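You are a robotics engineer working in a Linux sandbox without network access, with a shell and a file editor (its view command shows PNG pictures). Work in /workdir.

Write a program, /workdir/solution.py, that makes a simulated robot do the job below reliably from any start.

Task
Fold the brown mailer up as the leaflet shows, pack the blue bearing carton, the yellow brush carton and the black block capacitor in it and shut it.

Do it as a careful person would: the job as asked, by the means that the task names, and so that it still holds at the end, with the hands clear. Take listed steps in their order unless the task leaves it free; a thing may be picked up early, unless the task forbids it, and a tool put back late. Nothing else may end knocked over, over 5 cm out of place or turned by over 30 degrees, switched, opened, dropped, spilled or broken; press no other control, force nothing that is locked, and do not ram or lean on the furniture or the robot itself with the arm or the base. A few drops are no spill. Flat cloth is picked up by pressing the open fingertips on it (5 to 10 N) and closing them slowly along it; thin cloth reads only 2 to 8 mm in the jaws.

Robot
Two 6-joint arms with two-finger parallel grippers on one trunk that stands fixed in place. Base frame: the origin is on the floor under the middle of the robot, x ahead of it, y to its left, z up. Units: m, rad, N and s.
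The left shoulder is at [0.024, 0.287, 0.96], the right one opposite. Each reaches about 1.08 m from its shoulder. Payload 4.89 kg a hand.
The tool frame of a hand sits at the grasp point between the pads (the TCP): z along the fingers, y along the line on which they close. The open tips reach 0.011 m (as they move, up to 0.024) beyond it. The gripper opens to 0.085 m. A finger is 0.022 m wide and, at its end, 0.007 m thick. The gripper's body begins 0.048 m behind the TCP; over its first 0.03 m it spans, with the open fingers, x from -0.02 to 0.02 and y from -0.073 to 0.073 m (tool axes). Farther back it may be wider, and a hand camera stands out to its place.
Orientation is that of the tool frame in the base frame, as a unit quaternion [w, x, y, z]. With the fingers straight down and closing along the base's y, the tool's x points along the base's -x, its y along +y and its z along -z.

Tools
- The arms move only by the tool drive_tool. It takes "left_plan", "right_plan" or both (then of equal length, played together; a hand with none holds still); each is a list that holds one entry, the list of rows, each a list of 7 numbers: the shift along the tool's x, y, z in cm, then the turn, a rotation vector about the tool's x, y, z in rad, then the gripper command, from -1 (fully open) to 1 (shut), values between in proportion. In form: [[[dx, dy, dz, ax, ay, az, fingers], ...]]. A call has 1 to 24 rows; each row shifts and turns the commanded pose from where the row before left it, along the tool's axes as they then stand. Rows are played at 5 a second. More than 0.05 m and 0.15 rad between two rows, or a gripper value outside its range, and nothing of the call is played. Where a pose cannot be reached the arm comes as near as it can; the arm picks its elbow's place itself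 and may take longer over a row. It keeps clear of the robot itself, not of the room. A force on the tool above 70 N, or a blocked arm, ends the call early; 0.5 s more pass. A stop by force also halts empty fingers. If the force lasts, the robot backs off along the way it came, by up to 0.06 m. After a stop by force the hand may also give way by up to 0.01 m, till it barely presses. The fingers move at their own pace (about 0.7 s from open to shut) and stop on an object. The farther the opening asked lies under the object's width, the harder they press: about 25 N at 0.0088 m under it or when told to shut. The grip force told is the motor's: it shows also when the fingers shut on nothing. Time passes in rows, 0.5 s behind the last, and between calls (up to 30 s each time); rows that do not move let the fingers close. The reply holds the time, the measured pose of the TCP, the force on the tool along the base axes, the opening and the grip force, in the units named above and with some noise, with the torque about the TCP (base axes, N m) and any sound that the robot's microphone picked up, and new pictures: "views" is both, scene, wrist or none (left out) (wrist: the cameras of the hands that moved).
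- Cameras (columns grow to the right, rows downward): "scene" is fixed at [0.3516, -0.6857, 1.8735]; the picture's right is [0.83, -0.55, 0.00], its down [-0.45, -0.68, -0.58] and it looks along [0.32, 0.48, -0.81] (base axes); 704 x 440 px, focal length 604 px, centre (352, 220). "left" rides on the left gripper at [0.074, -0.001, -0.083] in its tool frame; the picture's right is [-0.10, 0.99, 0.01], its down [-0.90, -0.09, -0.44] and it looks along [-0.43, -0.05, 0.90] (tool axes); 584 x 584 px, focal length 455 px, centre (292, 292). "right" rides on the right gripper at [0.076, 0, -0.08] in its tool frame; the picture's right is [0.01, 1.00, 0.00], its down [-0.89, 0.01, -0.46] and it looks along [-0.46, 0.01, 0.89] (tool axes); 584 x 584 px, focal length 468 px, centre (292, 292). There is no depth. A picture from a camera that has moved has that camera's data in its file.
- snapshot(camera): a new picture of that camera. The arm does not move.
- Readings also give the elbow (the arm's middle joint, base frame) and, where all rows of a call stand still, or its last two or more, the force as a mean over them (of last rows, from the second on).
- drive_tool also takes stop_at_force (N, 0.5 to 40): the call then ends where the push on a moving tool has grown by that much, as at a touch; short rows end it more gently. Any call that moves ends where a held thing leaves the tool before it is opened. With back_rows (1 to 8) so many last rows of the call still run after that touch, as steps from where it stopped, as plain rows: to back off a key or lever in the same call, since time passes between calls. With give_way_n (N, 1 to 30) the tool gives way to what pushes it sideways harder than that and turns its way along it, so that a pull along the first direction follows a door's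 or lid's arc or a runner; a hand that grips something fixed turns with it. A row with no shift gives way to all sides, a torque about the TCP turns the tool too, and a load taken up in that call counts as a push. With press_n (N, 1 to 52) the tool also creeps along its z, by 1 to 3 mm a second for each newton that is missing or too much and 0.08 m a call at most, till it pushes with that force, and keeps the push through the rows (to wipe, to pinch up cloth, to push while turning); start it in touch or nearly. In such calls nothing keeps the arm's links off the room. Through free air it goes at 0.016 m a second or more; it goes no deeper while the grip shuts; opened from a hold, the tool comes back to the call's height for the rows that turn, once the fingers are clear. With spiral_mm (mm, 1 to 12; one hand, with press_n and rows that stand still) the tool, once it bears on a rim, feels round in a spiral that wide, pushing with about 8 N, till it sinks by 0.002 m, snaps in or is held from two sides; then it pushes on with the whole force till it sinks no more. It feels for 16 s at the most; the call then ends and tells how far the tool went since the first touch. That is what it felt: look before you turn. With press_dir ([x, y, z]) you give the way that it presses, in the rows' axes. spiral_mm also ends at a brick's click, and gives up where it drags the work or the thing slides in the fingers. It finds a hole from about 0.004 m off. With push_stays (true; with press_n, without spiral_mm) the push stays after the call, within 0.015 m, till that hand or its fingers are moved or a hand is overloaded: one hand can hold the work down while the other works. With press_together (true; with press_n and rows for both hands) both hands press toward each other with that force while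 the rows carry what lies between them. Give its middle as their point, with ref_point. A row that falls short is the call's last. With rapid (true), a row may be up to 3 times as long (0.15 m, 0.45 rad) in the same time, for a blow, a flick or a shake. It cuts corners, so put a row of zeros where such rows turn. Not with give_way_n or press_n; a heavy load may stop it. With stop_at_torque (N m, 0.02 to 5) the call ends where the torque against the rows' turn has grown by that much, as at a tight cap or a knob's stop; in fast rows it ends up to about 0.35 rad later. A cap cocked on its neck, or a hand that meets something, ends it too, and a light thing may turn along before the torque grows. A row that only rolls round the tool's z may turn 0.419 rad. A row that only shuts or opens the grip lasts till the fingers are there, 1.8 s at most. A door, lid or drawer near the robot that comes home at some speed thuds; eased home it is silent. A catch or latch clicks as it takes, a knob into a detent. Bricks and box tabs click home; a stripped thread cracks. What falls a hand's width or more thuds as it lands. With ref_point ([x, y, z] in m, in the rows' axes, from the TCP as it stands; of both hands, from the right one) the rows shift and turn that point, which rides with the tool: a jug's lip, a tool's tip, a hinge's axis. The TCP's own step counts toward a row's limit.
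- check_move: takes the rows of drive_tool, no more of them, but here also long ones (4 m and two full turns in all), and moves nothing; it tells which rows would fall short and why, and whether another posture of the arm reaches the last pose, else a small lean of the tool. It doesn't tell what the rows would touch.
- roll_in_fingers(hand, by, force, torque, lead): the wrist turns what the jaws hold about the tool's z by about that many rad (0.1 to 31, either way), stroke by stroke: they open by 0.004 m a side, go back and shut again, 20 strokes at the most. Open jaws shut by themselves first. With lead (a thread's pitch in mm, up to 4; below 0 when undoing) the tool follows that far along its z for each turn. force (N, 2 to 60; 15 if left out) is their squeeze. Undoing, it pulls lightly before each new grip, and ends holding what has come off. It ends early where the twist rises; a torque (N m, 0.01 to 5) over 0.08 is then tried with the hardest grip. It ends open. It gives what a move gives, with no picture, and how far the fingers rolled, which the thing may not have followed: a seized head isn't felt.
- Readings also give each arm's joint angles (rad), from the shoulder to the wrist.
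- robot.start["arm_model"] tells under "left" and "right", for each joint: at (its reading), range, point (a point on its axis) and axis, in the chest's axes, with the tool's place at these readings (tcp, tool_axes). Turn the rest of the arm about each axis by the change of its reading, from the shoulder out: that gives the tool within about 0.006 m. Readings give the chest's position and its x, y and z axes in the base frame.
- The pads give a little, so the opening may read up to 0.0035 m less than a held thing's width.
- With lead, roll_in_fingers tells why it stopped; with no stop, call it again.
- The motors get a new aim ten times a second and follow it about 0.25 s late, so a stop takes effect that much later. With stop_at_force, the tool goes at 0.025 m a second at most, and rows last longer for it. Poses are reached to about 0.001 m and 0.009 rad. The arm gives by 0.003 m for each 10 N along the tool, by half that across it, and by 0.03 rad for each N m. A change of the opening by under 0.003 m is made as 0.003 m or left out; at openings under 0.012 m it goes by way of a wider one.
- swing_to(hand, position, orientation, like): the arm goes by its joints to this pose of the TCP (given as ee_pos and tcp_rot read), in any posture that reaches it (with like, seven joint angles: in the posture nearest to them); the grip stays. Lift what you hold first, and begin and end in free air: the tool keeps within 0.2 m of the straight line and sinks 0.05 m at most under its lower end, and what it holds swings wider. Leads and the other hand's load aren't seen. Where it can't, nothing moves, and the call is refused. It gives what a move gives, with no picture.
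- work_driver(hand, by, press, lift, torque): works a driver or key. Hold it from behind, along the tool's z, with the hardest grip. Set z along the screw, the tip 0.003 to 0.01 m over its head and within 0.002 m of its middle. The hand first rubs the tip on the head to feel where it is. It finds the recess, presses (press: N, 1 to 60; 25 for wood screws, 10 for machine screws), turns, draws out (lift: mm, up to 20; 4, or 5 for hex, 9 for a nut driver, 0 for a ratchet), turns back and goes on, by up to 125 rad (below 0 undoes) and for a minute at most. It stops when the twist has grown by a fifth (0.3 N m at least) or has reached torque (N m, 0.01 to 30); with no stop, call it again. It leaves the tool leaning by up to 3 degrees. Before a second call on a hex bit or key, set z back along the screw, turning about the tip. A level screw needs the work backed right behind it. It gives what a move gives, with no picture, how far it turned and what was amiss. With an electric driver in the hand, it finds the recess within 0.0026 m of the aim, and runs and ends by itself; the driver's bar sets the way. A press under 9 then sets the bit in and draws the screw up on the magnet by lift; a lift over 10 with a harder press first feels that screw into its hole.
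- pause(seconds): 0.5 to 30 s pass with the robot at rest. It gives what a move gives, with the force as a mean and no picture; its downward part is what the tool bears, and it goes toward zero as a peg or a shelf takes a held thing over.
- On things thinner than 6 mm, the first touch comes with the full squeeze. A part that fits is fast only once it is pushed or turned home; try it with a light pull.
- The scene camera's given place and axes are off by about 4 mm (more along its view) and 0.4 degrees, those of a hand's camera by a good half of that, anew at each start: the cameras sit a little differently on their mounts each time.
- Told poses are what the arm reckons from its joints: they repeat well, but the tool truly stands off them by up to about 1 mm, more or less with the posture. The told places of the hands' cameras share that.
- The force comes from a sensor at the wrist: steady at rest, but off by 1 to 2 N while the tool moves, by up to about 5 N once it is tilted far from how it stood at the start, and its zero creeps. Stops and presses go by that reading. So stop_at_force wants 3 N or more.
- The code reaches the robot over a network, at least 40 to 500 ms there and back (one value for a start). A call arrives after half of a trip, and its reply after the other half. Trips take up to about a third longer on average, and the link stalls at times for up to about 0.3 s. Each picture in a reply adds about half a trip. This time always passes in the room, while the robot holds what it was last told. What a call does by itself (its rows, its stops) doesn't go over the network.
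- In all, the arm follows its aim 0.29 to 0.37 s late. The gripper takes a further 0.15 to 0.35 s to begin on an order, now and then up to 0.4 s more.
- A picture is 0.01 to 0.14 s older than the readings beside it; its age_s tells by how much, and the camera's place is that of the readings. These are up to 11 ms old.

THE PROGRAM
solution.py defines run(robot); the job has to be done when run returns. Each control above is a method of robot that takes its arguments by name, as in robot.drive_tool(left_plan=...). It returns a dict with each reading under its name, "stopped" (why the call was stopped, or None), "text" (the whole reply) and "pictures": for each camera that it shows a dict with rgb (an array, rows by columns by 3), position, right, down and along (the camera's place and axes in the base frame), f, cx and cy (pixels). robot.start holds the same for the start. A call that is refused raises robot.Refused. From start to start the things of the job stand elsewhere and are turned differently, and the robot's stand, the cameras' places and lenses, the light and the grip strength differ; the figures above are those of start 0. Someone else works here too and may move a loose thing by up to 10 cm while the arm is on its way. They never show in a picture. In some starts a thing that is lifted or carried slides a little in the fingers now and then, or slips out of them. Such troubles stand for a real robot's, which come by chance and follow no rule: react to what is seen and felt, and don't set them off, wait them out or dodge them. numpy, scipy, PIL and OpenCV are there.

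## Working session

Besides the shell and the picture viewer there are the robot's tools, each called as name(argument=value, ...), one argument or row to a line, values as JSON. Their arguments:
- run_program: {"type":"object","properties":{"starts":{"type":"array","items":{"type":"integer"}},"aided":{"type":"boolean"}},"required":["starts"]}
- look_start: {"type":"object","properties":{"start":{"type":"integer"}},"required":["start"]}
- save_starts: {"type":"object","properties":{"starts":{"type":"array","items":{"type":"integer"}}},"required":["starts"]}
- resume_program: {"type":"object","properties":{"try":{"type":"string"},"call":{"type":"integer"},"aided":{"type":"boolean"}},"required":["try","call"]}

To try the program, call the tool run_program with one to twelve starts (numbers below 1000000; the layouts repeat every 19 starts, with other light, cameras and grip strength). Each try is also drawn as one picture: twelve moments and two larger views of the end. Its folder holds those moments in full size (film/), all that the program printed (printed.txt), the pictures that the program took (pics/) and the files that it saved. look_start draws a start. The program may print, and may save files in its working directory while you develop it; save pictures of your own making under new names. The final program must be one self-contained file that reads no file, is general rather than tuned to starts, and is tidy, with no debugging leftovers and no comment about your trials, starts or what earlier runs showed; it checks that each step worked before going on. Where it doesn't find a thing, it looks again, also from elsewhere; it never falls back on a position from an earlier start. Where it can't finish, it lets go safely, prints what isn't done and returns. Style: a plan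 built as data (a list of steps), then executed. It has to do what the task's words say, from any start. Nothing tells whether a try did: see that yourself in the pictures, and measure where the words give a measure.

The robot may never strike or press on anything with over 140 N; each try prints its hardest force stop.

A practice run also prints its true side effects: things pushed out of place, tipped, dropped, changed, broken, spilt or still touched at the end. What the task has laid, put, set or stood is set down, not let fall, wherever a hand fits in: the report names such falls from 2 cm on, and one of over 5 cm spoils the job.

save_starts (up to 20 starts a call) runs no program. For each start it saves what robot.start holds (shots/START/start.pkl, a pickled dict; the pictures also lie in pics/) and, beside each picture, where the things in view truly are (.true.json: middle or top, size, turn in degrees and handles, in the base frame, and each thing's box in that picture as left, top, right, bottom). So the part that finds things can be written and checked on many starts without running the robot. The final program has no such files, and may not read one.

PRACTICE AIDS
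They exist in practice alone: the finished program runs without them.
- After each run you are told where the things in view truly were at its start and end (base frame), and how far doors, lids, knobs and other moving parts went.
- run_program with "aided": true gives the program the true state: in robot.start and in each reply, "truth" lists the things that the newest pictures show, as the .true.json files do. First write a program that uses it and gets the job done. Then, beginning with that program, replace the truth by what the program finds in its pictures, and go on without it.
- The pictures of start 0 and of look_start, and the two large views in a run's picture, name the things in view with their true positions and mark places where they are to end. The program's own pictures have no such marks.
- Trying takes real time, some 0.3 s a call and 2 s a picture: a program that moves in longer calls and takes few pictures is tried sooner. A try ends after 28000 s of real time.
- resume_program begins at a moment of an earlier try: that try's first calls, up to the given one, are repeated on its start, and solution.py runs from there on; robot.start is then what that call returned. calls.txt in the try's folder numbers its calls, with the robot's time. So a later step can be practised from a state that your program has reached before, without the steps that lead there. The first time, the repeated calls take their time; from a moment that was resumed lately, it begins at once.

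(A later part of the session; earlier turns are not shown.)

```bash
cd /workdir && cat dev/p5.py
```

```text
# ---------------------------------------------------------------- moves that several steps share

WORK_AREA = shift(750, 0, 730)    # the middle of the space in which the blank is searched for
NEAREST = 612                     # closer than this, a hand on the front wall meets the trunk
LOOKOUT = (-15, 145, 195), (12, 8, 60), OPEN
HIGH_LOOKOUT = (-15, 115, 250), (6, 5, 70), OPEN
ROOM_FOR_FLAP = 275               # from the board to the mailer's middle, with the right flap spread out
ROOM_FOR_WING = 155               # the same once the right wall stands
WELL_SEEN = 60                    # points of the outline that must be found


def station(job, back, left, yaw=0):
    """A place for the mailer, measured from the table's front edge and from the board."""
    frame = job.table @ standing(back, left, 0, yaw)
    frame[0, 3] = max(frame[0, 3], NEAREST)
    return frame


def carry(job, goal):
    """Slide the mailer over the table; both hands go with it."""
    motion = goal @ inv(job.mailer.frame)
    job.mailer = job.mailer._replace(frame=goal)
    job.move({hand: [Pose(motion @ hand.aim.frame, hand.aim.width)] for hand in job.hands}, step=10, twist=.05)


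def locate(job, *hands, measure=()):
    """Update the mailer's place, and measure the named folds, from the scene camera and these hands'."""
    for elsewhere in ((0, 0, 0), (-15, -15, 35), (15, 35, 0)):
        if any(elsewhere):
            job.move({hand: [hand.by(*elsewhere)] for hand in hands})
        views = job.look(*hands)
        mailer = track(views, job.mailer, measure, held=any(hand.holds == 'mailer' for hand in job.hands))
        if agreement(views, mailer) >= WELL_SEEN:
            job.mailer = mailer
            return
    raise Trouble('the mailer cannot be seen')


def inspect(hand, *measure, lookout=LOOKOUT):
    """Draw a free hand back and look at the mailer from there."""
    hand.move(hand.at(*lookout))
    locate(hand.job, hand, measure=measure)


def press_down(job, spots, depth):
    """Press fingertips on flat card, by aiming this much deeper than its face."""
    job.move({hand: [hand.above(40, *spot), hand.above(7, *spot)] for hand, spot in spots.items()}, step=30)
    pressed = {}
    for hand, spot in spots.items():
        frame, width = hand.above(CARD - depth, *spot)
        pressed[hand] = [Pose(shift(*-.12 * depth * hand.outward(frame[:3, 3]), 0) @ frame, width)]
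    job.move(pressed, step=4)


def ease_off(hand, height):
    hand.move(hand.by(0, 0, height, hand.aim.width and min(OPEN, hand.aim.width + 6)), step=4)


def front_wall(job, fold, pitch=0):
    """A frame on the front crease with z up the wall, for the base pitched about its back crease."""
    return (job.mailer.frame @ shift(WALL_CREASE, 0, CORE) @ turn(0, pitch, 0)
            @ shift(-2 * WALL_CREASE, 0, 0) @ turn(0, fold - 90, 0))


def astride_front(hand, fold, height, width, out=66, lean=8):
    return hand.at((0, out, height), (0, lean, 90), width, frame=front_wall(hand.job, fold))


def swing(hand, stops, **options):
    """Take the gripped front wall through these pairs of its own fold and the base's pitch."""
    job = hand.job
    grasp = inv(front_wall(job, *hand.swung)) @ hand.aim.frame
    hand.swung = stops[-1]
    job.mailer = job.mailer.folded({'front': stops[-1][0]})
    hand.move(*(Pose(front_wall(job, *stop) @ grasp, 0) for stop in stops), **options)


def close_on_front(hand, fold, **options):
    hand.move(Pose(hand.aim.frame @ shift(0, 0, finger_reach(hand.aim.width) - finger_reach(0)), 0), **options)
    hand.swung = fold, 0
    hand.job.mailer = hand.job.mailer.folded({'front': fold})
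    hand.holds = 'mailer' if 1.5 < hand.width < 5 else None


def let_go_of_front(hand, *way):
    hand.holds = None
    hand.jaws(30)
    hand.move(*(hand.by(*step) for step in way or ((0, 6, 40), (-10, 30, 70))), step=15)


# ---------------------------------------------------------------- finding the work

def find_blank(job):
    if job.mailer:
        job.move({hand: [Pose(shift(40, 50 * hand.side, 30) @ hand.aim.frame, OPEN)] for hand in job.hands})
    views = job.look(*job.hands)
    roughly = search(views, Mailer(WORK_AREA, FLAT), 320, 48, 10)
    job.mailer = refine(views, roughly, height_doubt=30, calibrate=True)
    for view in views:
        learn_tints(view, job.mailer)
    return agreement(views, job.mailer) >= 3 * WELL_SEEN


def feel_table(job):
    left, right = job.hands
    spot = (55, 0), (10, 0, 0), 0
    right.move(right.at((-60, 260, 250), (0, 0, 0), OPEN, frame=shift(*job.mailer.frame[:3, 3])), step=20)
    left.move(left.above(100, *spot), left.above(18, *spot))
    touched = left.move(left.above(-12, *spot), step=1, touch=4)
    error = left.frame[2, 3] - left.above(CARD, *spot).frame[2, 3]
    job.mailer = job.mailer.moved(0, 0, error, 0)
    left.move(left.by(0, 0, 60))
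    return touched


def survey(job):
    """See the blank from four places, which also tells how the cameras truly sit; then map the table."""
    left, right = job.hands
    centre = shift(*job.mailer.frame[:3, 3])
    rounds = []
    for u, outs, z, lean in ((30, (130, 170), 180, (5, 0, 80)), (-85, (110, 200), 260, (0, 0, 0))):
        job.move({hand: [hand.at((u, out, z), lean, OPEN, frame=centre)] for hand, out in zip(job.hands, outs)})
        rounds.append(job.look(left, right))
    views = sum(rounds, [])
    job.mailer = refine(views, track(rounds[-1], job.mailer), calibrate=True)
    for view in rounds[-1]:
        learn_tints(view, job.mailer)
    edge = find_table_edge(rounds[-1][1:], job.mailer)
    board = None if edge is None else find_board_edge(rounds[-1][2], job.mailer, edge)
    if board is None or min(agreement([view], job.mailer) for both in rounds for view in both[1:]) < WELL_SEEN:
        return False
    job.table = edge @ shift(0, board, 0)
    return True


# ---------------------------------------------------------------- front and back walls

def slide_to_edge(job):
    """Slide the blank until its front wall sticks out over the table's edge; the left hand stays on it."""
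    left, right = job.hands
    spots = {left: ((8, 15), (10, 0, 0), 70), right: ((8, 160), (10, 8, 45), 0)}
    job.move({hand: [hand.above(90, *spot)] for hand, spot in spots.items()}, step=25)
    locate(job, left, right)
    press_down(job, spots, 6)
    carry(job, station(job, 62, ROOM_FOR_FLAP))
    ease_off(right, 20)
    inspect(right)
    place = inv(job.table) @ job.mailer.frame
    return 25 < apply(place, (0, -66, 0))[0] < 80 and place[1, 3] > ROOM_FOR_FLAP - 20


def grip_front_wall(job):
    left, right = job.hands
    aside = astride_front(right, 25, 90, 80, out=150)
    right.move(Pose(shift(0, 0, 80) @ aside.frame, 80), astride_front(right, 25, 82, 80))
    right.move(astride_front(right, 25, 45, 80), step=8)
    close_on_front(right, 25, step=6)
    return bool(right.holds)


def fold_back_wall(job):
    """With the lid held down, swing the base up and over, which sets the back wall's crease."""
    left, right = job.hands
    ease_off(left, 30)
    left.move(left.at((110, 130, 170), *LOOKOUT[1:]))
    carry(job, station(job, -15, ROOM_FOR_FLAP - 15, -10))
    locate(job, left)
    press_down(job, {left: ((222, 45), (8, 20, 45), 0)}, 9)
    swing(right, [(max(0, 25 - pitch), pitch) for pitch in range(3, 124, 3)])
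    job.wait(8)
    swing(right, [(0, pitch) for pitch in range(116, 67, -4)])
    ease_off(left, 20)
    left.move(left.at((200, 100, 130), (8, 15, 30)), left.at((120, 230, 170), (15, 0, 10)),
              left.at((-20, 230, 170), (15, 0, 10)))
    swing(right, [(68 - pitch, pitch) for pitch in range(64, -1, -4)] + [(80, 0)])
    job.mailer = job.mailer.folded({'back': 62})
    left.move(left.at(*LOOKOUT))
    carry(job, station(job, 75, ROOM_FOR_FLAP))
    inspect(left, 'back')
    return job.mailer.folds['back'] > 50


def fold_front_wall(job):
    swing(job.right, [(fold, 0) for fold in range(84, 117, 4)])
    job.wait(6)
    swing(job.right, [(fold, 0) for fold in range(110, 89, -5)])
    inspect(job.left)
    return job.right.grips_something


def take_front_wall(job, side):
    """This hand grips the upright front wall, and the other one, if it held it, lets go."""
    hand = job.hand(side)
    hand.move(astride_front(hand, 90, 115, 30, out=82), astride_front(hand, 90, 85, 30, out=72))
    hand.move(astride_front(hand, 90, 45, 30), step=10)
    close_on_front(hand, 90)
    idle = hand.other if hand.holds else hand
    if idle is hand or idle.holds:
        let_go_of_front(idle)
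    inspect(idle)
    return bool(hand.holds)


def shift_tray(job, side, left):
    """This hand, which holds the tray, slides it to this distance from the board."""
    goal = station(job, 80, left)
    carry(job, goal)
    inspect(job.hand(side).other)
    return distance(job.mailer.frame, goal) < 12


# ---------------------------------------------------------------- ears and side walls

def fold_back_ear(job, side):
    hand, ear = job.hand(side), f'{side} back ear'
    slope = job.mailer.folds['back']

    def at(ahead, out, spin, up_wall, lift=0):
        u, z = up_wall * cos(slope) - ahead * sin(slope), up_wall * sin(slope) + ahead * cos(slope)
        return hand.at((WALL_CREASE + u, EAR_CREASE + out, z + lift), (slope - 48, 10, spin), 0, (0, 0, -8))

    sweep = [(0, 62, 30, 31), (-9, 49, 30, 34), (-7, 44, 30, 33), (3, 40, 22, 30), (13, 32, 10, 28),
             (21, 21, 0, 21), (31, 14, 0, 15), (35, 7, 0, 11), (34, -2, 0, 9), (30, -8, 0, 9)]
    way = [at(*stop) for stop in sweep]
    hand.jaws(0)
    hand.move(at(20, 62, 30, 31, 55), way[0], step=25)
    hand.move(*way[1:3], step=4)
    hand.move(*way[3:], step=6)
    job.wait(2)
    hand.move(*way[-2:5:-1], at(33, 30, 0, 25), at(45, 34, 0, 25, 55), step=10)
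    job.mailer = job.mailer.folded({ear: 75})
    inspect(hand, ear)
    return job.mailer.folds[ear] > 55


def fold_front_ear(job, side):
    hand, ear = job.hand(side), f'{side} front ear'

    def at(fold, lift=0):
        along = np.interp(fold, (0, 60, 110, 140), (34, 28, 25, 27))
        behind = CORE + FINGER_HALF_WIDTH * abs(cos(fold)) + 13 * abs(sin(fold))
        u, out = along * sin(fold) - behind * cos(fold), along * cos(fold) + behind * sin(fold)
        return hand.at((u - WALL_CREASE, EAR_CREASE + out, 42 + lift), (0, 10, 0), 0, (0, 0, -8))

    hand.jaws(0)
    hand.move(at(-12, 55), at(-12), step=20)
    hand.move(*map(at, range(0, 141, 10)))
    job.wait(2)
    hand.move(*map(at, range(125, 60, -15)), at(60, 60))
    job.mailer = job.mailer.folded({ear: 75})
    inspect(hand, ear)
    return job.mailer.folds[ear] > 55


def lift_side_flap(job, side):
    """Tip the tray to get a finger under the side flap, and bend the flap up until it stays off the table."""
    hand, flap = job.hand(side), f'{side} outer'

    def at(u, out, z):
        return hand.at((u, out, z), (40, 0, 90), 0, (0, -TIP_THICKNESS, 0))

    def under(fold):
        return at(-22, SIDE_CREASE + 125 * cos(fold) + 11.8 * sin(fold), CORE + 125 * sin(fold) - 18 * cos(fold))

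    hand.jaws(0)
    hand.move(hand.at((-50, 200, 110), (25, 0, 70)), at(-70, 222, 40))
    swing(hand.other, [(90, pitch) for pitch in range(5, 26, 5)], step=6)
    hand.move(at(-55, 222, 15), at(-22, 222, 15), step=8)
    swing(hand.other, [(90, pitch) for pitch in (20, 15, 10, 5, -.5)], step=6)
    hand.move(*map(under, range(15, 96, 5)))
    job.wait(3)
    hand.move(*map(under, range(85, 24, -10)))
    job.mailer = job.mailer.folded({flap: 37})
    hand.move(hand.by(-55, 0, 0), at(-80, 215, 110), hand.at((-60, 170, 170), (20, 0, 70)))
    inspect(hand, flap)
    return job.mailer.folds[flap] > 30


def roll_side_wall(job, side):
    """Stand the flap up, roll its inner half over the ears and down, and pinch it until its tab clicks in."""
    hand = job.hand(side)
    clicks = job.clicks

    def inner_finger(out, z, width=62, lean=10):
        return hand.at((0, out, z), (0, lean, 0), width, (0, width / 2 + 3.5, -9.5))

    def rolling(angle, radius):
        return inner_finger(SIDE_CREASE + radius * cos(angle) + 10.9 * sin(angle),
                            CORE + HEIGHT + radius * sin(angle) - 10.9 * cos(angle))

    def astride(out, z, width):
        return hand.at((0, out, z), (0, 0, 0), width)

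    hand.move(hand.at((-5, 235, 170), (5, 0, 10), 62), inner_finger(250, 125, lean=5), inner_finger(245, 85))
    hand.move(*(inner_finger(SIDE_CREASE + 147 * cos(fold) + 7, CORE + 147 * sin(fold) - 13)
                for fold in range(35, 91, 5)), step=15)
    hand.move(*map(rolling, range(100, 181, 10), np.linspace(63, 53, 9)))
    hand.move(inner_finger(45, 70), inner_finger(45, 55), inner_finger(50, 45, 54), step=5)
    hand.move(inner_finger(62, 40, 37, 8), astride(85, 20, 31), astride(85, 11, 31), step=4)
    hand.move(*(astride(100 - width / 2, 15.5 - width / 6, width) for width in np.repeat(range(27, 11, -3), 3)),
              step=3)
    hand.move(astride(95, 13, 0))
    thickness = hand.width
    hand.jaws(20)
    hand.move(hand.by(0, 0, 80), step=10)
    hand.move(hand.at((0, 92, 90), (5, 0, 0)))
    hand.move(hand.at((0, 92, 67), (5, 0, 0)), step=3)
    hand.move(hand.by(0, 0, 50))
    job.mailer = job.mailer.folded({f'{side} {part}': 90
                                    for part in ('outer', 'rim', 'inner', 'front ear', 'back ear')})
    inspect(hand, f'{side} outer')
    return job.clicks > clicks and thickness < 11.5 and job.mailer.folds[f'{side} outer'] > 83


def set_tray_free(job, side):
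    hand = job.hand(side)
    let_go_of_front(hand)
    inspect(hand, 'front')
    return job.mailer.folds['front'] > 80


# ---------------------------------------------------------------- packing

GRIP_HEIGHT = 6.5       # of the fingertips over a thing's underside
WRIST_REACH = 905       # from the shoulder; for things beyond it the hand leans outward
WRIST_TO_TIPS = 265
END_TILT = 22           # keeps the knuckles clear of the side wall at the tray's ends
OVERVIEWS = (((190, 50, 260), (5, 0, 85)), ((110, 30, 280), (0, 0, 10)), ((130, -110, 290), (0, 0, 60)),
             ((20, -200, 270), (0, 0, 20)))


def over_block(hand, block, height, width):
    """The pose with the jaws across a block and the tips this far over its underside."""
    yaw = bearing(block.frame[:2, 0])
    yaw = (yaw + 35) % 90 - 35 if block.length - block.width < 5 else (yaw + 70) % 180 - 70
    away = block.frame[:2, 3] - hand.shoulder
    beyond = norm(away) - WRIST_REACH + (height + 45) ** 2 / 1600
    lean = np.degrees(np.arcsin(np.clip(beyond / WRIST_TO_TIPS, 0, .7)))
    askew = bearing(away) - yaw
    pose = hand.at((0, 0, height), (lean * cos(askew), -hand.side * lean * sin(askew), 0), block.width,
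                   frame=standing(*block.frame[:3, 3], yaw))
    return pose._replace(width=width)


def hover_over(hand, colour):
    """Find the thing and bring the hand over it; returns it as the hand's camera sees it from there."""
    job = hand.job
    for place, lean in OVERVIEWS:
        hand.move(hand.at(place, lean, OPEN, frame=job.table))
< truncated lines 352-359 >
... = block, find_thing(job.view(hand), colour, job.table)
        if not block or distance(block.frame, expected.frame) < 15:
            return block
    return None


def pick(hand, block):
    """Grip the block low by its long sides; returns how far the hand leans forward on it, or None."""
    def at(height, width):
        return over_block(hand, block, height, width)

    loose, tight = block.width + 14, block.width - 4.5
    hand.jaws(loose)
    hand.move(at(28, loose), step=20)
    if not hand.move(at(GRIP_HEIGHT, loose), step=3, touch=5):
        hand.move(at(GRIP_HEIGHT, tight), step=4)
        hand.job.wait(.5)
        if hand.grips_something:
            hand.holds = 'thing'
            hand.move(at(32, tight), step=8)
            return -np.degrees(np.arcsin(hand.aim.frame[2, 0]))
        hand.jaws(loose)
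    hand.move(at(150, loose), step=20)
    return None


def offset_in_jaws(hand, colour):
    """How far the middle of the held thing lies ahead of the fingertips, along the mailer's u."""
    view = hand.job.view(hand)
    tips = standing(*apply(hand.frame, (0, 0, finger_reach(hand.width))), bearing(hand.job.mailer.frame[:2, 0]))
    us = np.arange(-60, 61)
    strip = sample(colour_mask(view, colour), view.pixels(plane(tips, us, np.arange(-10, 11, 2), 2)))
    spanned = us[strip.mean(1) > .4]
    return (spanned[0] + spanned[-1]) / 2 if len(spanned) > 25 else 0


def place(hand, colour, end, pitch):
    """Carry the thing in past the front of the wing and set it down at one end (1, -1) or in the middle (0)."""
    job = hand.job
    width, tight = hand.width, hand.aim.width
    toward, offset = end or 1, 0

    def level(u, out, z, opening=tight):
        return hand.at((u - offset, out, z), (pitch, 0, 0), opening)

    def inside(height, tilt, inset, opening=tight):
        """The thing's lower edge that faces the tray's middle is at this height over the floor."""
        edge = toward * (36 - inset if end else -width / 2)
        frame = job.mailer.frame @ shift(2 - offset, edge, CARD + height) @ turn(end * tilt * END_TILT, 0, 0)
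        return Pose(hand.at((0, hand.side * toward * width / 2, GRIP_HEIGHT), (pitch, 0, 0), width,
                            frame=frame).frame, opening)

    hand.move(level(-15, 245, 45), level(-15, 180, 45), step=20)
    locate(job, hand.other)
    hand.other.move(hand.other.at((-60, 260, 200), (15, 0, 30), OPEN))
    offset = offset_in_jaws(hand, colour)
    hand.move(level(-15, 175, 92), level(-15, 0, 92), level(2, 0, 92), step=20)
    hand.move(inside(50, .6, 4), step=12)
    if not hand.move(inside(15, 1, 0), step=5, touch=5):
        hand.move(inside(-2, 1, 0), step=2, touch=4)
    hand.holds = None
    hand.jaws(width + 7)
    job.wait(.5)
    hand.move(inside(18, 1, 2, width + 7), inside(55, .6, 8, width + 7), level(-10, 0, 105, width + 7), step=10)


def lies_in_tray(hand, colour):
    job = hand.job
    hand.move(hand.at((25, 0, 130), (0, 0, 0), OPEN))
    view = job.view(hand)
    spots = apply(inv(job.mailer.frame), likely_places(view, colour_mask(view, colour), job.table))
    return bool((abs(spots[:, :2]) < (WALL_CREASE, WING_CREASE)).all(1).any())


def pack(job, colour, end):
    left, right = job.hands
    block = hover_over(right, colour)
    pitch = block and pick(right, block)
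    if pitch is None:
        return False
    place(right, colour, end, pitch)
    packed = lies_in_tray(right, colour)
    right.move(right.at((-10, 60, 170), (0, 0, 0), OPEN), right.at((-10, 220, 220), (0, 0, 30), OPEN))
    left.move(left.at(*LOOKOUT))
    return packed


# ---------------------------------------------------------------- shutting

SHUT = 85    # the least that the cameras read for a lid that is down


def stand_lid_up(job):
    """Draw the lid forward by its top edge; the back ears then hold it upright in the side walls."""
    hand = job.right
    slope = job.mailer.folds['back']

    def behind_edge(fold, lift=0):
        return hand.at((WALL_CREASE + CORE + 214.5 * cos(fold), 58, CORE + 214.5 * sin(fold) + lift),
                       (10, 8, 90), 56, (0, -28, -17))

    hand.move(hand.at((0, 150, 225), (10, 8, 70), 56), behind_edge(80, 45), behind_edge(slope - 4, 40),
              behind_edge(slope - 4))
    hand.move(*map(behind_edge, np.linspace(slope, 95, 16)))
    hand.move(behind_edge(86), step=5)
    hand.move(behind_edge(86, 45))
    job.mailer = job.mailer.folded({'back': 90})
    inspect(hand, 'back', lookout=HIGH_LOOKOUT)
    return job.mailer.folds['back'] > 85


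def fold_wing(job, side):
    hand, wing = job.hand(side), f'{side} wing'

    def at(fold, along, lift=0):
        behind = CORE + FINGER_HALF_WIDTH * abs(cos(fold)) + 11 * abs(sin(fold))
        u, out = behind * cos(fold) - along * sin(fold), behind * sin(fold) + along * cos(fold)
        lean = 25, np.interp(fold, (60, 130), (10, 22)), 0
        return hand.at((39.5 + u, WING_CREASE + out, 113 + lift), lean, 0, (0, 0, -6))

    hand.jaws(0)
    hand.move(hand.at((35, 160, 225), (15, 10, 45)), at(-12, 55, 50), at(-12, 52), step=25)
    hand.move(*(at(fold, np.interp(fold, (0, 60, 100, 160), (52, 42, 38, 42))) for fold in range(0, 161, 10)))
    job.wait(5)
    hand.move(*(at(fold, 38) for fold in range(150, 69, -15)), at(70, 42, 60), at(70, 42, 115))
    job.mailer = job.mailer.folded({wing: 90})
    inspect(hand, wing, lookout=HIGH_LOOKOUT)
    return job.mailer.folds[wing] > 80


def take_front_beside_wing(job):
    """The right hand takes over the front wall, upright and inside of its folded wing."""
    left, right = job.hands
    if left.holds:
        let_go_of_front(left)
    inspect(left, lookout=HIGH_LOOKOUT)
    right.move(right.at((-70, 115, 230), (0, 0, 80), 30), right.at((-70, 55, 150), (0, 0, 90), 30),
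               astride_front(right, 90, 115, 30, 55, 0), astride_front(right, 90, 85, 30, 55, 0))
    right.move(astride_front(right, 90, 45, 30, 55, 0), step=10)
    close_on_front(right, 90)
    if not right.holds:
        let_go_of_front(right, (0, 0, 40), (-40, 0, 60))
    locate(job, left)
    return bool(right.holds)


def hold_side_wall(job):
    """The right hand leaves the front wall, and the left one pins the tray down by its side wall."""
    left, right = job.hands
    if right.holds:
        let_go_of_front(right, (0, 0, 40), (-40, 0, 60), (-40, 60, 110))
        right.move(right.at((-60, 115, 240), (0, 0, 80), 30), right.at(*HIGH_LOOKOUT))
    left.move(left.at(*HIGH_LOOKOUT))
    locate(job, left, right)

    def on_rim(out, z):
        return left.at((0, out, z), (0, 25, 90), 54, (-FINGER_HALF_WIDTH, 0, 0))

    left.move(left.at((-10, 160, 240), (10, 10, 60), 54), left.at((0, 150, 150), (5, 20, 80), 54),
              on_rim(110, 110), on_rim(92, 84))
    free = left.reading('contact_force')[2]
    left.move(on_rim(93, 63), step=3)
    return left.reading('contact_force')[2] - free > 8


def on_tuck(lid, slant, along, off=0):
    """(u, z) of a point on the tuck flap, for the lid's and the flap's angles from upright."""
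    return (np.array([WALL_CREASE - LID_DEPTH * sin(lid), CORE + HEIGHT + LID_DEPTH * cos(lid)])
            + along * np.array([-sin(slant), cos(slant)]) + off * np.array([cos(slant), sin(slant)]))


def bend_tuck(job):
    """Grip the tuck flap and lean it forward, which starts its crease."""
    hand = job.right

    def gripping(lid, slant, along, width=0):
        u, z = on_tuck(lid, slant, along)
        return hand.at((u, 10, z), (slant, 0, 90), width)

    hand.move(hand.at((40, 10, 240), (0, 0, 90), 40))
    hand.move(hand.at((40, 10, 188), (0, 0, 90), 40))
    hand.jaws(0)
    hand.move(*(gripping(min(5, slant / 4), slant, 36) for slant in range(5, 61, 5)))
    job.wait(2)
    hand.move(*(gripping(2, slant, 36) for slant in (50, 40, 32)))
    hand.jaws(40)
    hand.move(gripping(2, 32, 85, 40), gripping(2, 25, 105, 40))
    job.mailer = job.mailer.folded({'lid': 2, 'tuck': 27})
    inspect(hand, 'tuck', lookout=HIGH_LOOKOUT)
    return job.mailer.folds['tuck'] > 18


def crease_tuck(job):
    """Push the flap down by its edge, so that it stays bent but keeps the spring that holds the lid shut."""
    hand = job.right
    start = job.mailer.folds['back'] - 90 + job.mailer.folds['lid'] + job.mailer.folds['tuck']

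    def on_edge(lid, slant, lift=0):
        u, z = on_tuck(lid, slant, TUCK_DEPTH, CORE) + (14, lift) if slant < 90 else on_tuck(lid, slant, 50, CORE)
        return hand.at((u, 10, z), (0, 0, 0), 0, (-FINGER_HALF_WIDTH, 0, 0))

    hand.jaws(0)
    hand.move(on_edge(2, start, 30), on_edge(2, start, 8))
    hand.move(*(on_edge(np.interp(slant, (start, start + 20), (2, 6)), slant) for slant in np.linspace(start, 125, 25)),
              *(on_edge(4, slant) for slant in range(115, 50, -10)), hand.at((10, 10, 200), (0, 0, 0)))
    job.mailer = job.mailer.folded({'lid': 3, 'tuck': 60})
    inspect(hand, 'tuck', lookout=HIGH_LOOKOUT)
    return job.mailer.folds['tuck'] > 48


def shut_lid(job):
    """Pinch flap and lid into a tent, turn it till the flap is behind the front wall, and press the lid home."""
    hand = job.right

    def between(front, rear):
        (u, z), gap = (front + rear) / 2, rear - front
        return hand.at((u, 10, z), (bearing(gap), 0, 90), norm(gap))

    def on_lid(lid, back):
        return on_tuck(lid, lid, -back, CORE)

    def level(lid, slant, along, spare):
        front = on_tuck(lid, slant, along, CORE)
        return between(front, np.array([on_tuck(lid, 0, 0)[0] + spare, front[1]]))

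    def tent(lid, tuck=125, back=34):
        return between(on_tuck(lid, lid + tuck, 40, CORE), on_lid(lid, back))

    def pushing(lid, lean, width):
        return between(on_lid(lid, 34) - width * np.array([cos(lean), sin(lean)]), on_lid(lid, 34))

    hand.move(hand.at((20, 10, 220), (0, 0, 90), 50), level(4, 50, 50, 14))
    hand.move(level(5, 70, 44, 10), level(5, 90, 42, 8), level(7, 110, 42, 5), step=5)
    hand.move(tent(12, 114, 24), tent(18, 122, 30), tent(25), step=4)
    hand.move(*map(tent, range(28, 47, 3)), step=4)
    hand.move(*map(tent, range(49, 59, 3)), step=4)
    hand.move(pushing(63, 22, 42), pushing(70, 12, 44), pushing(78, 4, 44), pushing(86, -3, 42),
              pushing(94, -5, 40), step=3)
    hand.move(pushing(104, -5, 40), step=3)
    job.wait(10)
    hand.move(hand.by(0, 0, 40, 46), step=2)
    job.mailer = job.mailer.folded({'lid': 90, 'tuck': 90, 'left wing': 90, 'right wing': 90})
    inspect(hand, 'lid', 'tuck')
    return job.mailer.folds['lid'] > 65 and job.mailer.folds['lid'] + job.mailer.folds['tuck'] > 165


def press_lid_home(job):
    """Press the lid down by its front edge if it has sprung back."""
    hand = job.right
    if job.mailer.folds['lid'] < SHUT:
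        hand.move(*(hand.at((-15, 10, z), (0, 0, 90)) for z in (160, 105)))
        hand.move(hand.at((-15, 10, HEIGHT - 2), (0, 0, 90)), step=2)
        job.wait(15)
        ease_off(hand, 30)
        inspect(hand, 'lid')
    return job.mailer.folds['lid'] >= SHUT


def clear_hands(job):
    left, right = job.hands
    ease_off(left, 25)
    left.move(left.by(0, 20, 30), left.at(*LOOKOUT))
    job.wait(5)
    locate(job, left, right, measure=('lid',))
    return job.mailer.folds['lid'] >= SHUT


# ---------------------------------------------------------------- the plan

# An action returns whether what it then saw and felt shows that it worked.
Step = namedtuple('Step', 'text action arguments tries')

PLAN = [
    Step('find the flat mailer', find_blank, (), 3),
    Step('feel the height of the table', feel_table, (), 3),
    Step('survey the table', survey, (), 3),
    Step('slide the front wall over the edge', slide_to_edge, (), 4),
    Step('grip the front wall', grip_front_wall, (), 1),
    Step('fold up the back wall', fold_back_wall, (), 1),
    Step('fold up the front wall', fold_front_wall, (), 1),
    Step('fold in the left back ear', fold_back_ear, ('left',), 3),
    Step('fold in the left front ear', fold_front_ear, ('left',), 3),
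    Step('pass the mailer to the left hand', take_front_wall, ('left',), 3),
    Step('fold in the right back ear', fold_back_ear, ('right',), 3),
    Step('fold in the right front ear', fold_front_ear, ('right',), 3),
    Step('lift the right side flap', lift_side_flap, ('right',), 3),
    Step('roll the right side wall in', roll_side_wall, ('right',), 1),
    Step('make room at the left', shift_tray, ('left', ROOM_FOR_WING), 2),
    Step('pass the mailer to the right hand', take_front_wall, ('right',), 3),
    Step('lift the left side flap', lift_side_flap, ('left',), 3),
    Step('roll the left side wall in', roll_side_wall, ('left',), 1),
    Step('make room beside the board', shift_tray, ('right', ROOM_FOR_FLAP), 2),
    Step('let the tray stand by itself', set_tray_free, ('right',), 1),
    Step('pack the yellow brush carton', pack, ('yellow', 1), 4),
    Step('pack the black block capacitor', pack, ('black', -1), 4),
    Step('pack the blue bearing carton', pack, ('blue', 0), 4),
    Step('take the tray in the left hand', take_front_wall, ('left',), 3),
    Step('bring the tray between the hands', shift_tray, ('left', ROOM_FOR_WING + 30), 2),
    Step('stand the lid up', stand_lid_up, (), 3),
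    Step('fold in the right wing', fold_wing, ('right',), 3),
    Step('take the tray in the right hand', take_front_beside_wing, (), 3),
    Step('fold in the left wing', fold_wing, ('left',), 3),
    Step('hold the tray by its side wall', hold_side_wall, (), 1),
    Step('bend the tuck flap', bend_tuck, (), 2),
    Step('crease the tuck flap', crease_tuck, (), 3),
    Step('shut the lid', shut_lid, (), 1),
    Step('press the lid home', press_lid_home, (), 2),
    Step('take the hands away', clear_hands, (), 1),
]


def perform(job, step):
    for _ in range(step.tries):
        try:
            if step.action(job, *step.arguments):
                return
        except Slipped:
            continue
    raise Trouble('its check failed')


def let_go(job):
    """Set down what is carried, open the hands and draw them back from the work."""
    for hand in job.hands:
        try:
            if hand.holds == 'thing':
                hand.move(hand.by(0, 0, -120), step=3, touch=5)
            hand.holds = None
            if hand.aim.width < OPEN:
                hand.jaws(min(OPEN, hand.width + 10))
                hand.move(Pose(hand.aim.frame @ shift(0, 0, -90), hand.aim.width), step=10)
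        except (Trouble, Slipped, job.robot.Refused) as why:
            print(f'The {hand.name} hand could not draw back: {why}')


def run(robot):
    job = Job(robot)
    for number, step in enumerate(PLAN):
        try:
            perform(job, step)
        except (Trouble, robot.Refused) as why:
            let_go(job)
            print(f'Stopped at "{step.text}": {why}.')
            print('Not done:', '; '.join(rest.text for rest in PLAN[number:]))
            return
    print('The mailer is folded, packed and shut.')
```

```bash
cd /workdir && cat dev/t_thing.py; echo ------; cat /tmp/t9.py; echo ------; cat dev/lib.py; echo -----; cat dev/hook.py; echo ----; cat dev/ed.py
```

```text
exec(open('/workdir/dev/lib.py').read())
import time
def err(a,b):
    D=inv(b.frame)@a.frame;return np.array([*D[:3,3],(bearing(D[:2,0])+45)%90-45,a.length-b.length,a.width-b.width])
def true_block(t):
    sz=np.array(t['size'])*1000;return Block(standing(*np.array(t['centre'])*1000-(0,0,sz[2]/2),t['yaw']+90*(sz[0]<sz[1])),sz[:2].max(),sz[:2].min())
def truths(r): return {n.split()[0]:true_block(t) for n,t in r['truth'].items() if n.split()[0] in('yellow','black','blue') and 'size' in t}
def corners(b,z=16,m=0): return apply(b.frame,[(x*(b.length/2+m),y*(b.width/2+m),z) for x,y in((1,1),(1,-1),(-1,-1),(-1,1))])
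def feats(view,block):
    rim = np.pad(np.zeros((7, 7), bool), 1, constant_values=True)
    top = plane(block.frame, *(np.linspace(-.42, .42, 9) * size for size in block[1:]), THING_HEIGHT)
    around = plane(block.frame, *(np.linspace(-.5, .5, 9) * (size + 30) for size in block[1:]), 7)
    h=np.median(hues(view, top[rim]), 1);h[2]-=np.median(hues(view,around[rim])[2]);d=view.frame[:3,3]-block.frame[:3,3];return np.r_[h,np.degrees(np.arccos(d[2]/norm(d)))]
------
exec(open('/workdir/dev/t_thing.py').read())
E=[];F={c:[] for c in('yellow','black','blue')};t0=time.time();n=0;FA=[];ims=[]
def crop(v,b,t):
    im=bgr(v);cv2.polylines(im,[np.int32(v.pixels(corners(b)))],True,(0,0,255),1);c=v.pixels(b.frame[:3,3]);k=int(60/v.grain(b.frame[:3,3]));im=cv2.resize(cv2.getRectSubPix(im,(2*k,2*k),c),(250,250));cv2.putText(im,t,(2,14),0,.5,(255,255,255),1);ims.append(im)
for r in recs('0[45]*','thing'):
    v=views_of(r)[0]
    if v.camera.name=='scene' or r['id'][4:]>'1900:212' and r['id'][4:8]=='1900' or r['id'][4:]>'1908:242': continue
    n+=1;T=truths(r);B=[fit_block(v,s) for s in likely_blocks(v,r['table']@shift(0,0,9.5),(0,440),(-220,140))]
    for c,t in T.items():
        if t.frame[2,3]-r['table'][2,3]<6 or not np.isfinite(shades(v,corners(t,8,5)[None])).all(): continue
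        g=[b for b in B if distance(b[0].frame,t.frame)<20]
        if not g: print('MISS',r['id'],c);crop(v,t,'miss');continue
        b,cl=max(g,key=lambda x:x[1]);e=err(b,t);E.append(e);F[c].append([*feats(v,b),cl]);a=appearance(v,b)
        if abs(e).max()>4 or a[0] not in(c,None) or cl<.3: print(r['id'],c,e if abs(e).max()>4 else '',a[0],f'{cl:.2f}');crop(v,b,r['id'])
    for b,cl in B:
        if cl>.1 and all(distance(b.frame,t.frame)>20 for t in T.values()): FA.append((round(float(cl),2),str(appearance(v,b)[0]),r['id']))
print(len(E),np.mean(E,0),np.std(E,0),(time.time()-t0)/n,sorted(FA)[::-1][:6])
for c in F: print(c,np.percentile(F[c],(0,10,50,90,100),0).T[-1])
show(ims[:18],6)
------
import json,pickle,glob,sys,os
exec(''.join(open(f).read() for f in sorted(glob.glob('/workdir/dev/p[1-9].py'))))
np.set_printoptions(precision=2,suppress=True,linewidth=200)
STARTS=list(range(19))+list(range(1000,1019))
def shot(s):
    th={}
    for c in('left','right','scene'):
        for t in json.load(open(f'/workdir/shots/{s}/pics/000_{c}.true.json'))['things']: th[t['name']]=t
    m=th['brown mailer']
    return pickle.load(open(f'/workdir/shots/{s}/start.pkl','rb')),th,Mailer(standing(m['centre'][0]*1000,m['centre'][1]*1000,(sum(m['foot_top_z'])+m['centre'][2])*1000/3-1.4,m['yaw']+90),FLAT)
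def loadpic(p):
    d=json.load(open(p+'.json'));d['rgb']=cv2.imread(p+'.png')[...,::-1].copy();return d
def show(ims,cols,H=None):
    ims=[cv2.resize(i,(H,H),interpolation=cv2.INTER_AREA) if H else i for i in ims]
    while len(ims)%cols: ims.append(ims[0]*0)
    cv2.imwrite('/tmp/a.png',np.vstack([np.hstack(ims[i:i+cols]) for i in range(0,len(ims),cols)]))
def bgr(v): return np.ascontiguousarray((255*(v.raw[...,::-1]/255)**.7).astype(np.uint8))
def recs(pat,kind=None):
    for d in sorted(glob.glob('/workdir/runs/'+pat)):
        if not os.path.exists(d+'/rec.pkl'): continue
        for r in pickle.load(open(d+'/rec.pkl','rb'))['rec']:
            if kind in(None,r['kind']): r['dir']=d;r['id']=os.path.basename(d).replace('_start','/')+':'+r['pics'][0][:3];yield r
def views_of(r):
    cams={k:Camera(k) for k in r['cams']}
    for k,c in r['cams'].items(): vars(cams[k]).update(c)
    fs=[f[:-4] for f in sorted(glob.glob(r['dir']+'/pics/*.png')) if '/000_' not in f]
    return [View(cams[p.split('_')[1]],loadpic(fs[int(p.split('_')[2])]),c) for p,c in zip(r['pics'],r['corners'])]
def draw(v,m,wire=False):
    im=bgr(v);o=outline_of(v,m);e=find_edges(v,o,5)
    if wire:
        for f,pn in zip(m.panel_frames(),PANELS.values()): cv2.polylines(im,[np.int32(v.pixels(apply(f,pn.outline)))],True,(255,255,0),1)
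    for p in o.pixel: cv2.circle(im,np.int32(p.round()),1,(0,0,255),-1)
    for p in e.pixel: cv2.circle(im,np.int32(p.round()),1,(255,0,0),-1)
    return im
def picview(d,n,cam='right'):
    "view of snapshot with index n of run dir d (no finger mask)"
    d=glob.glob('/workdir/runs/'+d)[0];st=pickle.load(open(d+'/rec.pkl','rb'))['states'];st=st[max(st)];c=Camera(cam);vars(c).update(st['cams'][cam])
    return View(c,loadpic([f for f in sorted(glob.glob(d+'/pics/*.png')) if '/000_' not in f][n][:-4])),st
def masked(v,c,t=''):
    im=bgr(v);cs,_=cv2.findContours(np.uint8(colour_mask(v,c)),cv2.RETR_LIST,cv2.CHAIN_APPROX_NONE);cv2.drawContours(im,cs,-1,(0,0,255),1);cv2.putText(im,f'{t} {c}',(5,25),0,.8,(255,255,255),2);return im
-----


# ======================= DEV HOOK (not part of the final program)
import pickle,traceback,time as _time
np.set_printoptions(precision=1,suppress=True,linewidth=200)
_N={'front':'front wall','back':'back wall','lid':'lid','tuck':'tuck flap'}
for _s in('left','right'): _N.update({f'{_s} {a}':f'{_s} {b}' for a,b in(('front ear','front ear'),('back ear','back ear'),('outer','outer wall'),('rim','wall top'),('inner','inner wall'),('wing','lid wing'))})
_ab=lambda n:''.join(w[0] for w in n.split()).upper()
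class Spy:
    def __init__(s,r): s.r=r;s.start=r.start;s.Refused=r.Refused;s.n=0;s.k=-1;s.seen={};s.all={t['name']:t for t in r.start.get('truth',[])};s.rec=[];s.f=open('log.txt','w');s.states={}
    def log(s,*a): print(*a,file=s.f,flush=True)
    def snapshot(s,camera):
        s.n+=1;r=s.r.snapshot(camera=camera)
        for t in r.get('truth',[]): s.seen[t['name']]=s.all[t['name']]=t
        return r
    def pause(s,**k): s.n+=1;r=s.r.pause(**k);s.note(r);return r
    def swing_to(s,**k): s.n+=1;r=s.r.swing_to(**k);s.note(r);return r
    def drive_tool(s,**k): s.n+=1;s.seen={};r=s.r.drive_tool(**k);s.note(r);return r
    def note(s,r):
        j=s.job;old,j.state=j.state,r;F=inv(j.mailer.frame) if j.mailer else np.eye(4)
        s.log('    .',s.n,*[f"{h.name[0].upper()}{apply(F@h.frame,(0,0,finger_reach(h.width)))} F{F[:3,:3]@h.reading('contact_force')} w{h.width:.1f} g{h.reading('grasp_force'):.0f}".replace('  ',' ').replace('  ',' ') for h in j.hands]);j.state=old
        odd=[l for l in r['text'].split('\n') if l and not l.startswith(('left_','right_','chest','time','left joints allow','right joints allow','stops so far'))]
        if odd: s.log('  !',s.n,[o[:110] for o in odd])
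    def true(s,m):
        t=s.seen.get('brown mailer') or s.all.get('brown mailer')
        if not t: return None
        return Mailer(standing(t['centre'][0]*1000,t['centre'][1]*1000,m.frame[2,3],t['yaw']+90) if 'brown mailer' in s.seen else m.frame,m.folds).folded({k:s.seen['brown mailer '+n]['now'] for k,n in _N.items() if 'brown mailer '+n in s.seen})
    def cams(s): return {k:dict(vars(c)) for k,c in s.job.cameras.items()}
    def keep(s,kind,views,**k): s.rec.append(dict(kind=kind,step=s.step,pics=[v.tag for v in views],corners=[v.corners for v in views],cams=s.cams(),truth=dict(s.seen),**k))
def _err(a,b):
    D=inv(b.frame)@a.frame;return np.array([*D[:2,3],bearing(D[:2,0])])
_view,_track,_thing,_perform,_run,_Job=Job.view,track,find_thing,perform,run,Job.__init__
def view_(job,hand=None):
    v=_view(job,hand);SPY.k+=1;v.tag=f'{SPY.n:03d}_{v.camera.name}_{SPY.k}';v.corners=hand.finger_corners() if hand else ();return v
Job.view=view_
def init_(job,robot):
    SPY.job=job
    if RESUME:
        st=pickle.loads(RESUME);robot.start={**robot.start,'arm_model':st['arm']}
        if 'left_ee_pos' not in robot.start: robot.start.update(robot.r.pause(seconds=.5));robot.n+=1
    _Job(job,robot)
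    if RESUME:
        robot.n+=st['n'];job.mailer=Mailer(*st['mailer']);vars(job).update(st['job'])
        for k,c in st['cams'].items(): vars(job.cameras[k]).update(c)
        for h,d in zip(job.hands,st['hands']): vars(h).update(d);h.aim=Pose(*d['aim'])
        del PLAN[:st['i']]
Job.__init__=init_
def track(views,mailer,measure=(),held=False):
    t0=_time.time();m=_track(views,mailer,measure,held);T=SPY.true(mailer)
    SPY.keep('track',views,prior=tuple(mailer),measure=measure,held=held,true=T and tuple(T))
    o=f"  see {views[0].tag[:3]} moved{_err(m,mailer)} n{[agreement([v],m) for v in views]} {_time.time()-t0:.0f}s "
    o+=' '.join(f"{_ab(k)}={m.folds[k]:.0f}"+(f"({T.folds[k]:.0f})" if T else '') for k in _N if k in measure or k=='back' or T and abs(T.folds[k]-m.folds[k])>5)
    if T:
        o+=f' err{_err(m,T)}'
        if SHADOW and SPY.job.table is not None:
            if abs(_err(m,T)).max()>2.5: m=m._replace(frame=T.frame);o+=' OVERRIDE'
            bad={k:T.folds[k] for k in(*measure,'back','lid','tuck') if abs(T.folds[k]-m.folds[k])>4}
            if bad: m=m.folded(bad);o+=f' OVERRIDE {list(bad)}'
    SPY.log(o);return m
def find_thing(view,colour,table,*a):
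    b=_thing(view,colour,table,*a);SPY.keep('thing',[view],colour=colour,table=table,mailer=tuple(SPY.job.mailer))
    o=f'  thing {view.tag} {colour} '+(f'{apply(inv(table),b.frame[:3,3])} {b.length:.0f}x{b.width:.0f}' if b else 'none')
    t=[t for n,t in SPY.all.items() if n.startswith(colour) and 'size' in t]
    if t:
        t=t[0];sz=np.array(t['size'])*1000;T=Block(standing(*np.array(t['centre'])*1000-(0,0,sz[2]/2),t['yaw']+90*(sz[0]<sz[1])),sz[:2].max(),sz[:2].min())
        if b: e=_err(b,T);e[2]=(e[2]+45)%90-45;o+=f' err{e} true {sz}'
        if SHADOW and(not b or abs(e).max()>6): b=T;o+=' OVERRIDE'
    SPY.log(o);return b
def perform(job,step):
    SPY.step=step.text;i=_ALL.index(step);SPY.log(f"#{i} {step.text} call {SPY.n} t {job.state['time']}")
    if job.mailer: SPY.states[i]=dict(i=i,n=SPY.n,mailer=tuple(job.mailer),cams=SPY.cams(),arm=SPY.start['arm_model'],job={k:v for k,v in vars(job).items() if k not in('robot','state','cameras','hands','left','right','mailer')},hands=[{**{k:v for k,v in vars(h).items() if k!='job'},'aim':tuple(h.aim)} for h in job.hands])
    if i>=UNTIL: raise SystemExit
    def act(*a):
        try: ok=step.action(*a)
        except Slipped: SPY.log('  SLIPPED');print('slipped in',step.text);raise
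        if not ok: SPY.log('  CHECK FAILED');print('check failed in',step.text)
        return ok
    _perform(job,step._replace(action=act))
    if i==2: SPY.log('  at',job.mailer.frame[:3,3],job.table is not None and(job.table[:3,3],round(bearing(job.table[:2,0]),1)),*[c.correction for c in job.cameras.values() if i==2],SPY.all.get('brown mailer',{}).get('centre'))
_ALL=list(PLAN)
def run(robot):
    global SPY
    SPY=Spy(robot)
    try: _run(SPY)
    except SystemExit: pass
    except Exception: print(traceback.format_exc()[-1500:])
    finally: SPY.log('END',SPY.n,SPY.job.state['time']);pickle.dump(dict(rec=SPY.rec,states=SPY.states),open('rec.pkl','wb'))
_edge=find_table_edge
def find_table_edge(views,mailer): SPY.keep('edge',views,mailer=tuple(mailer));return _edge(views,mailer)
_print=print
def print(*a,**k): _print(*(a if k else [' '.join(map(str,a))[:40 if a[0]=='Not done:' else 1500]]),**k)
_oij=offset_in_jaws
def offset_in_jaws(h,c): o=_oij(h,c);SPY.log('  offset',o,SPY.n);return o
----
def ed(f,*pairs):
    f='/workdir/dev/'+f+'.py';s=open(f).read()
    for a,b in zip(pairs[::2],pairs[1::2]):
        assert a in s,a
        s=s.replace(a,b)
    open(f,'w').write(s)
def fn(f,name,new):
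    "replace a top-level function"
    import re
    f='/workdir/dev/'+f+'.py';s=open(f).read();m=re.search(r'^def '+name+r'\(.*?(?=\n\n\n|\n*\Z)',s,re.S|re.M);assert m,name
    open(f,'w').write(s[:m.start()]+new.strip('\n')+s[m.end():] if new else s[:m.start()]+s[m.end():].lstrip('\n'))
```

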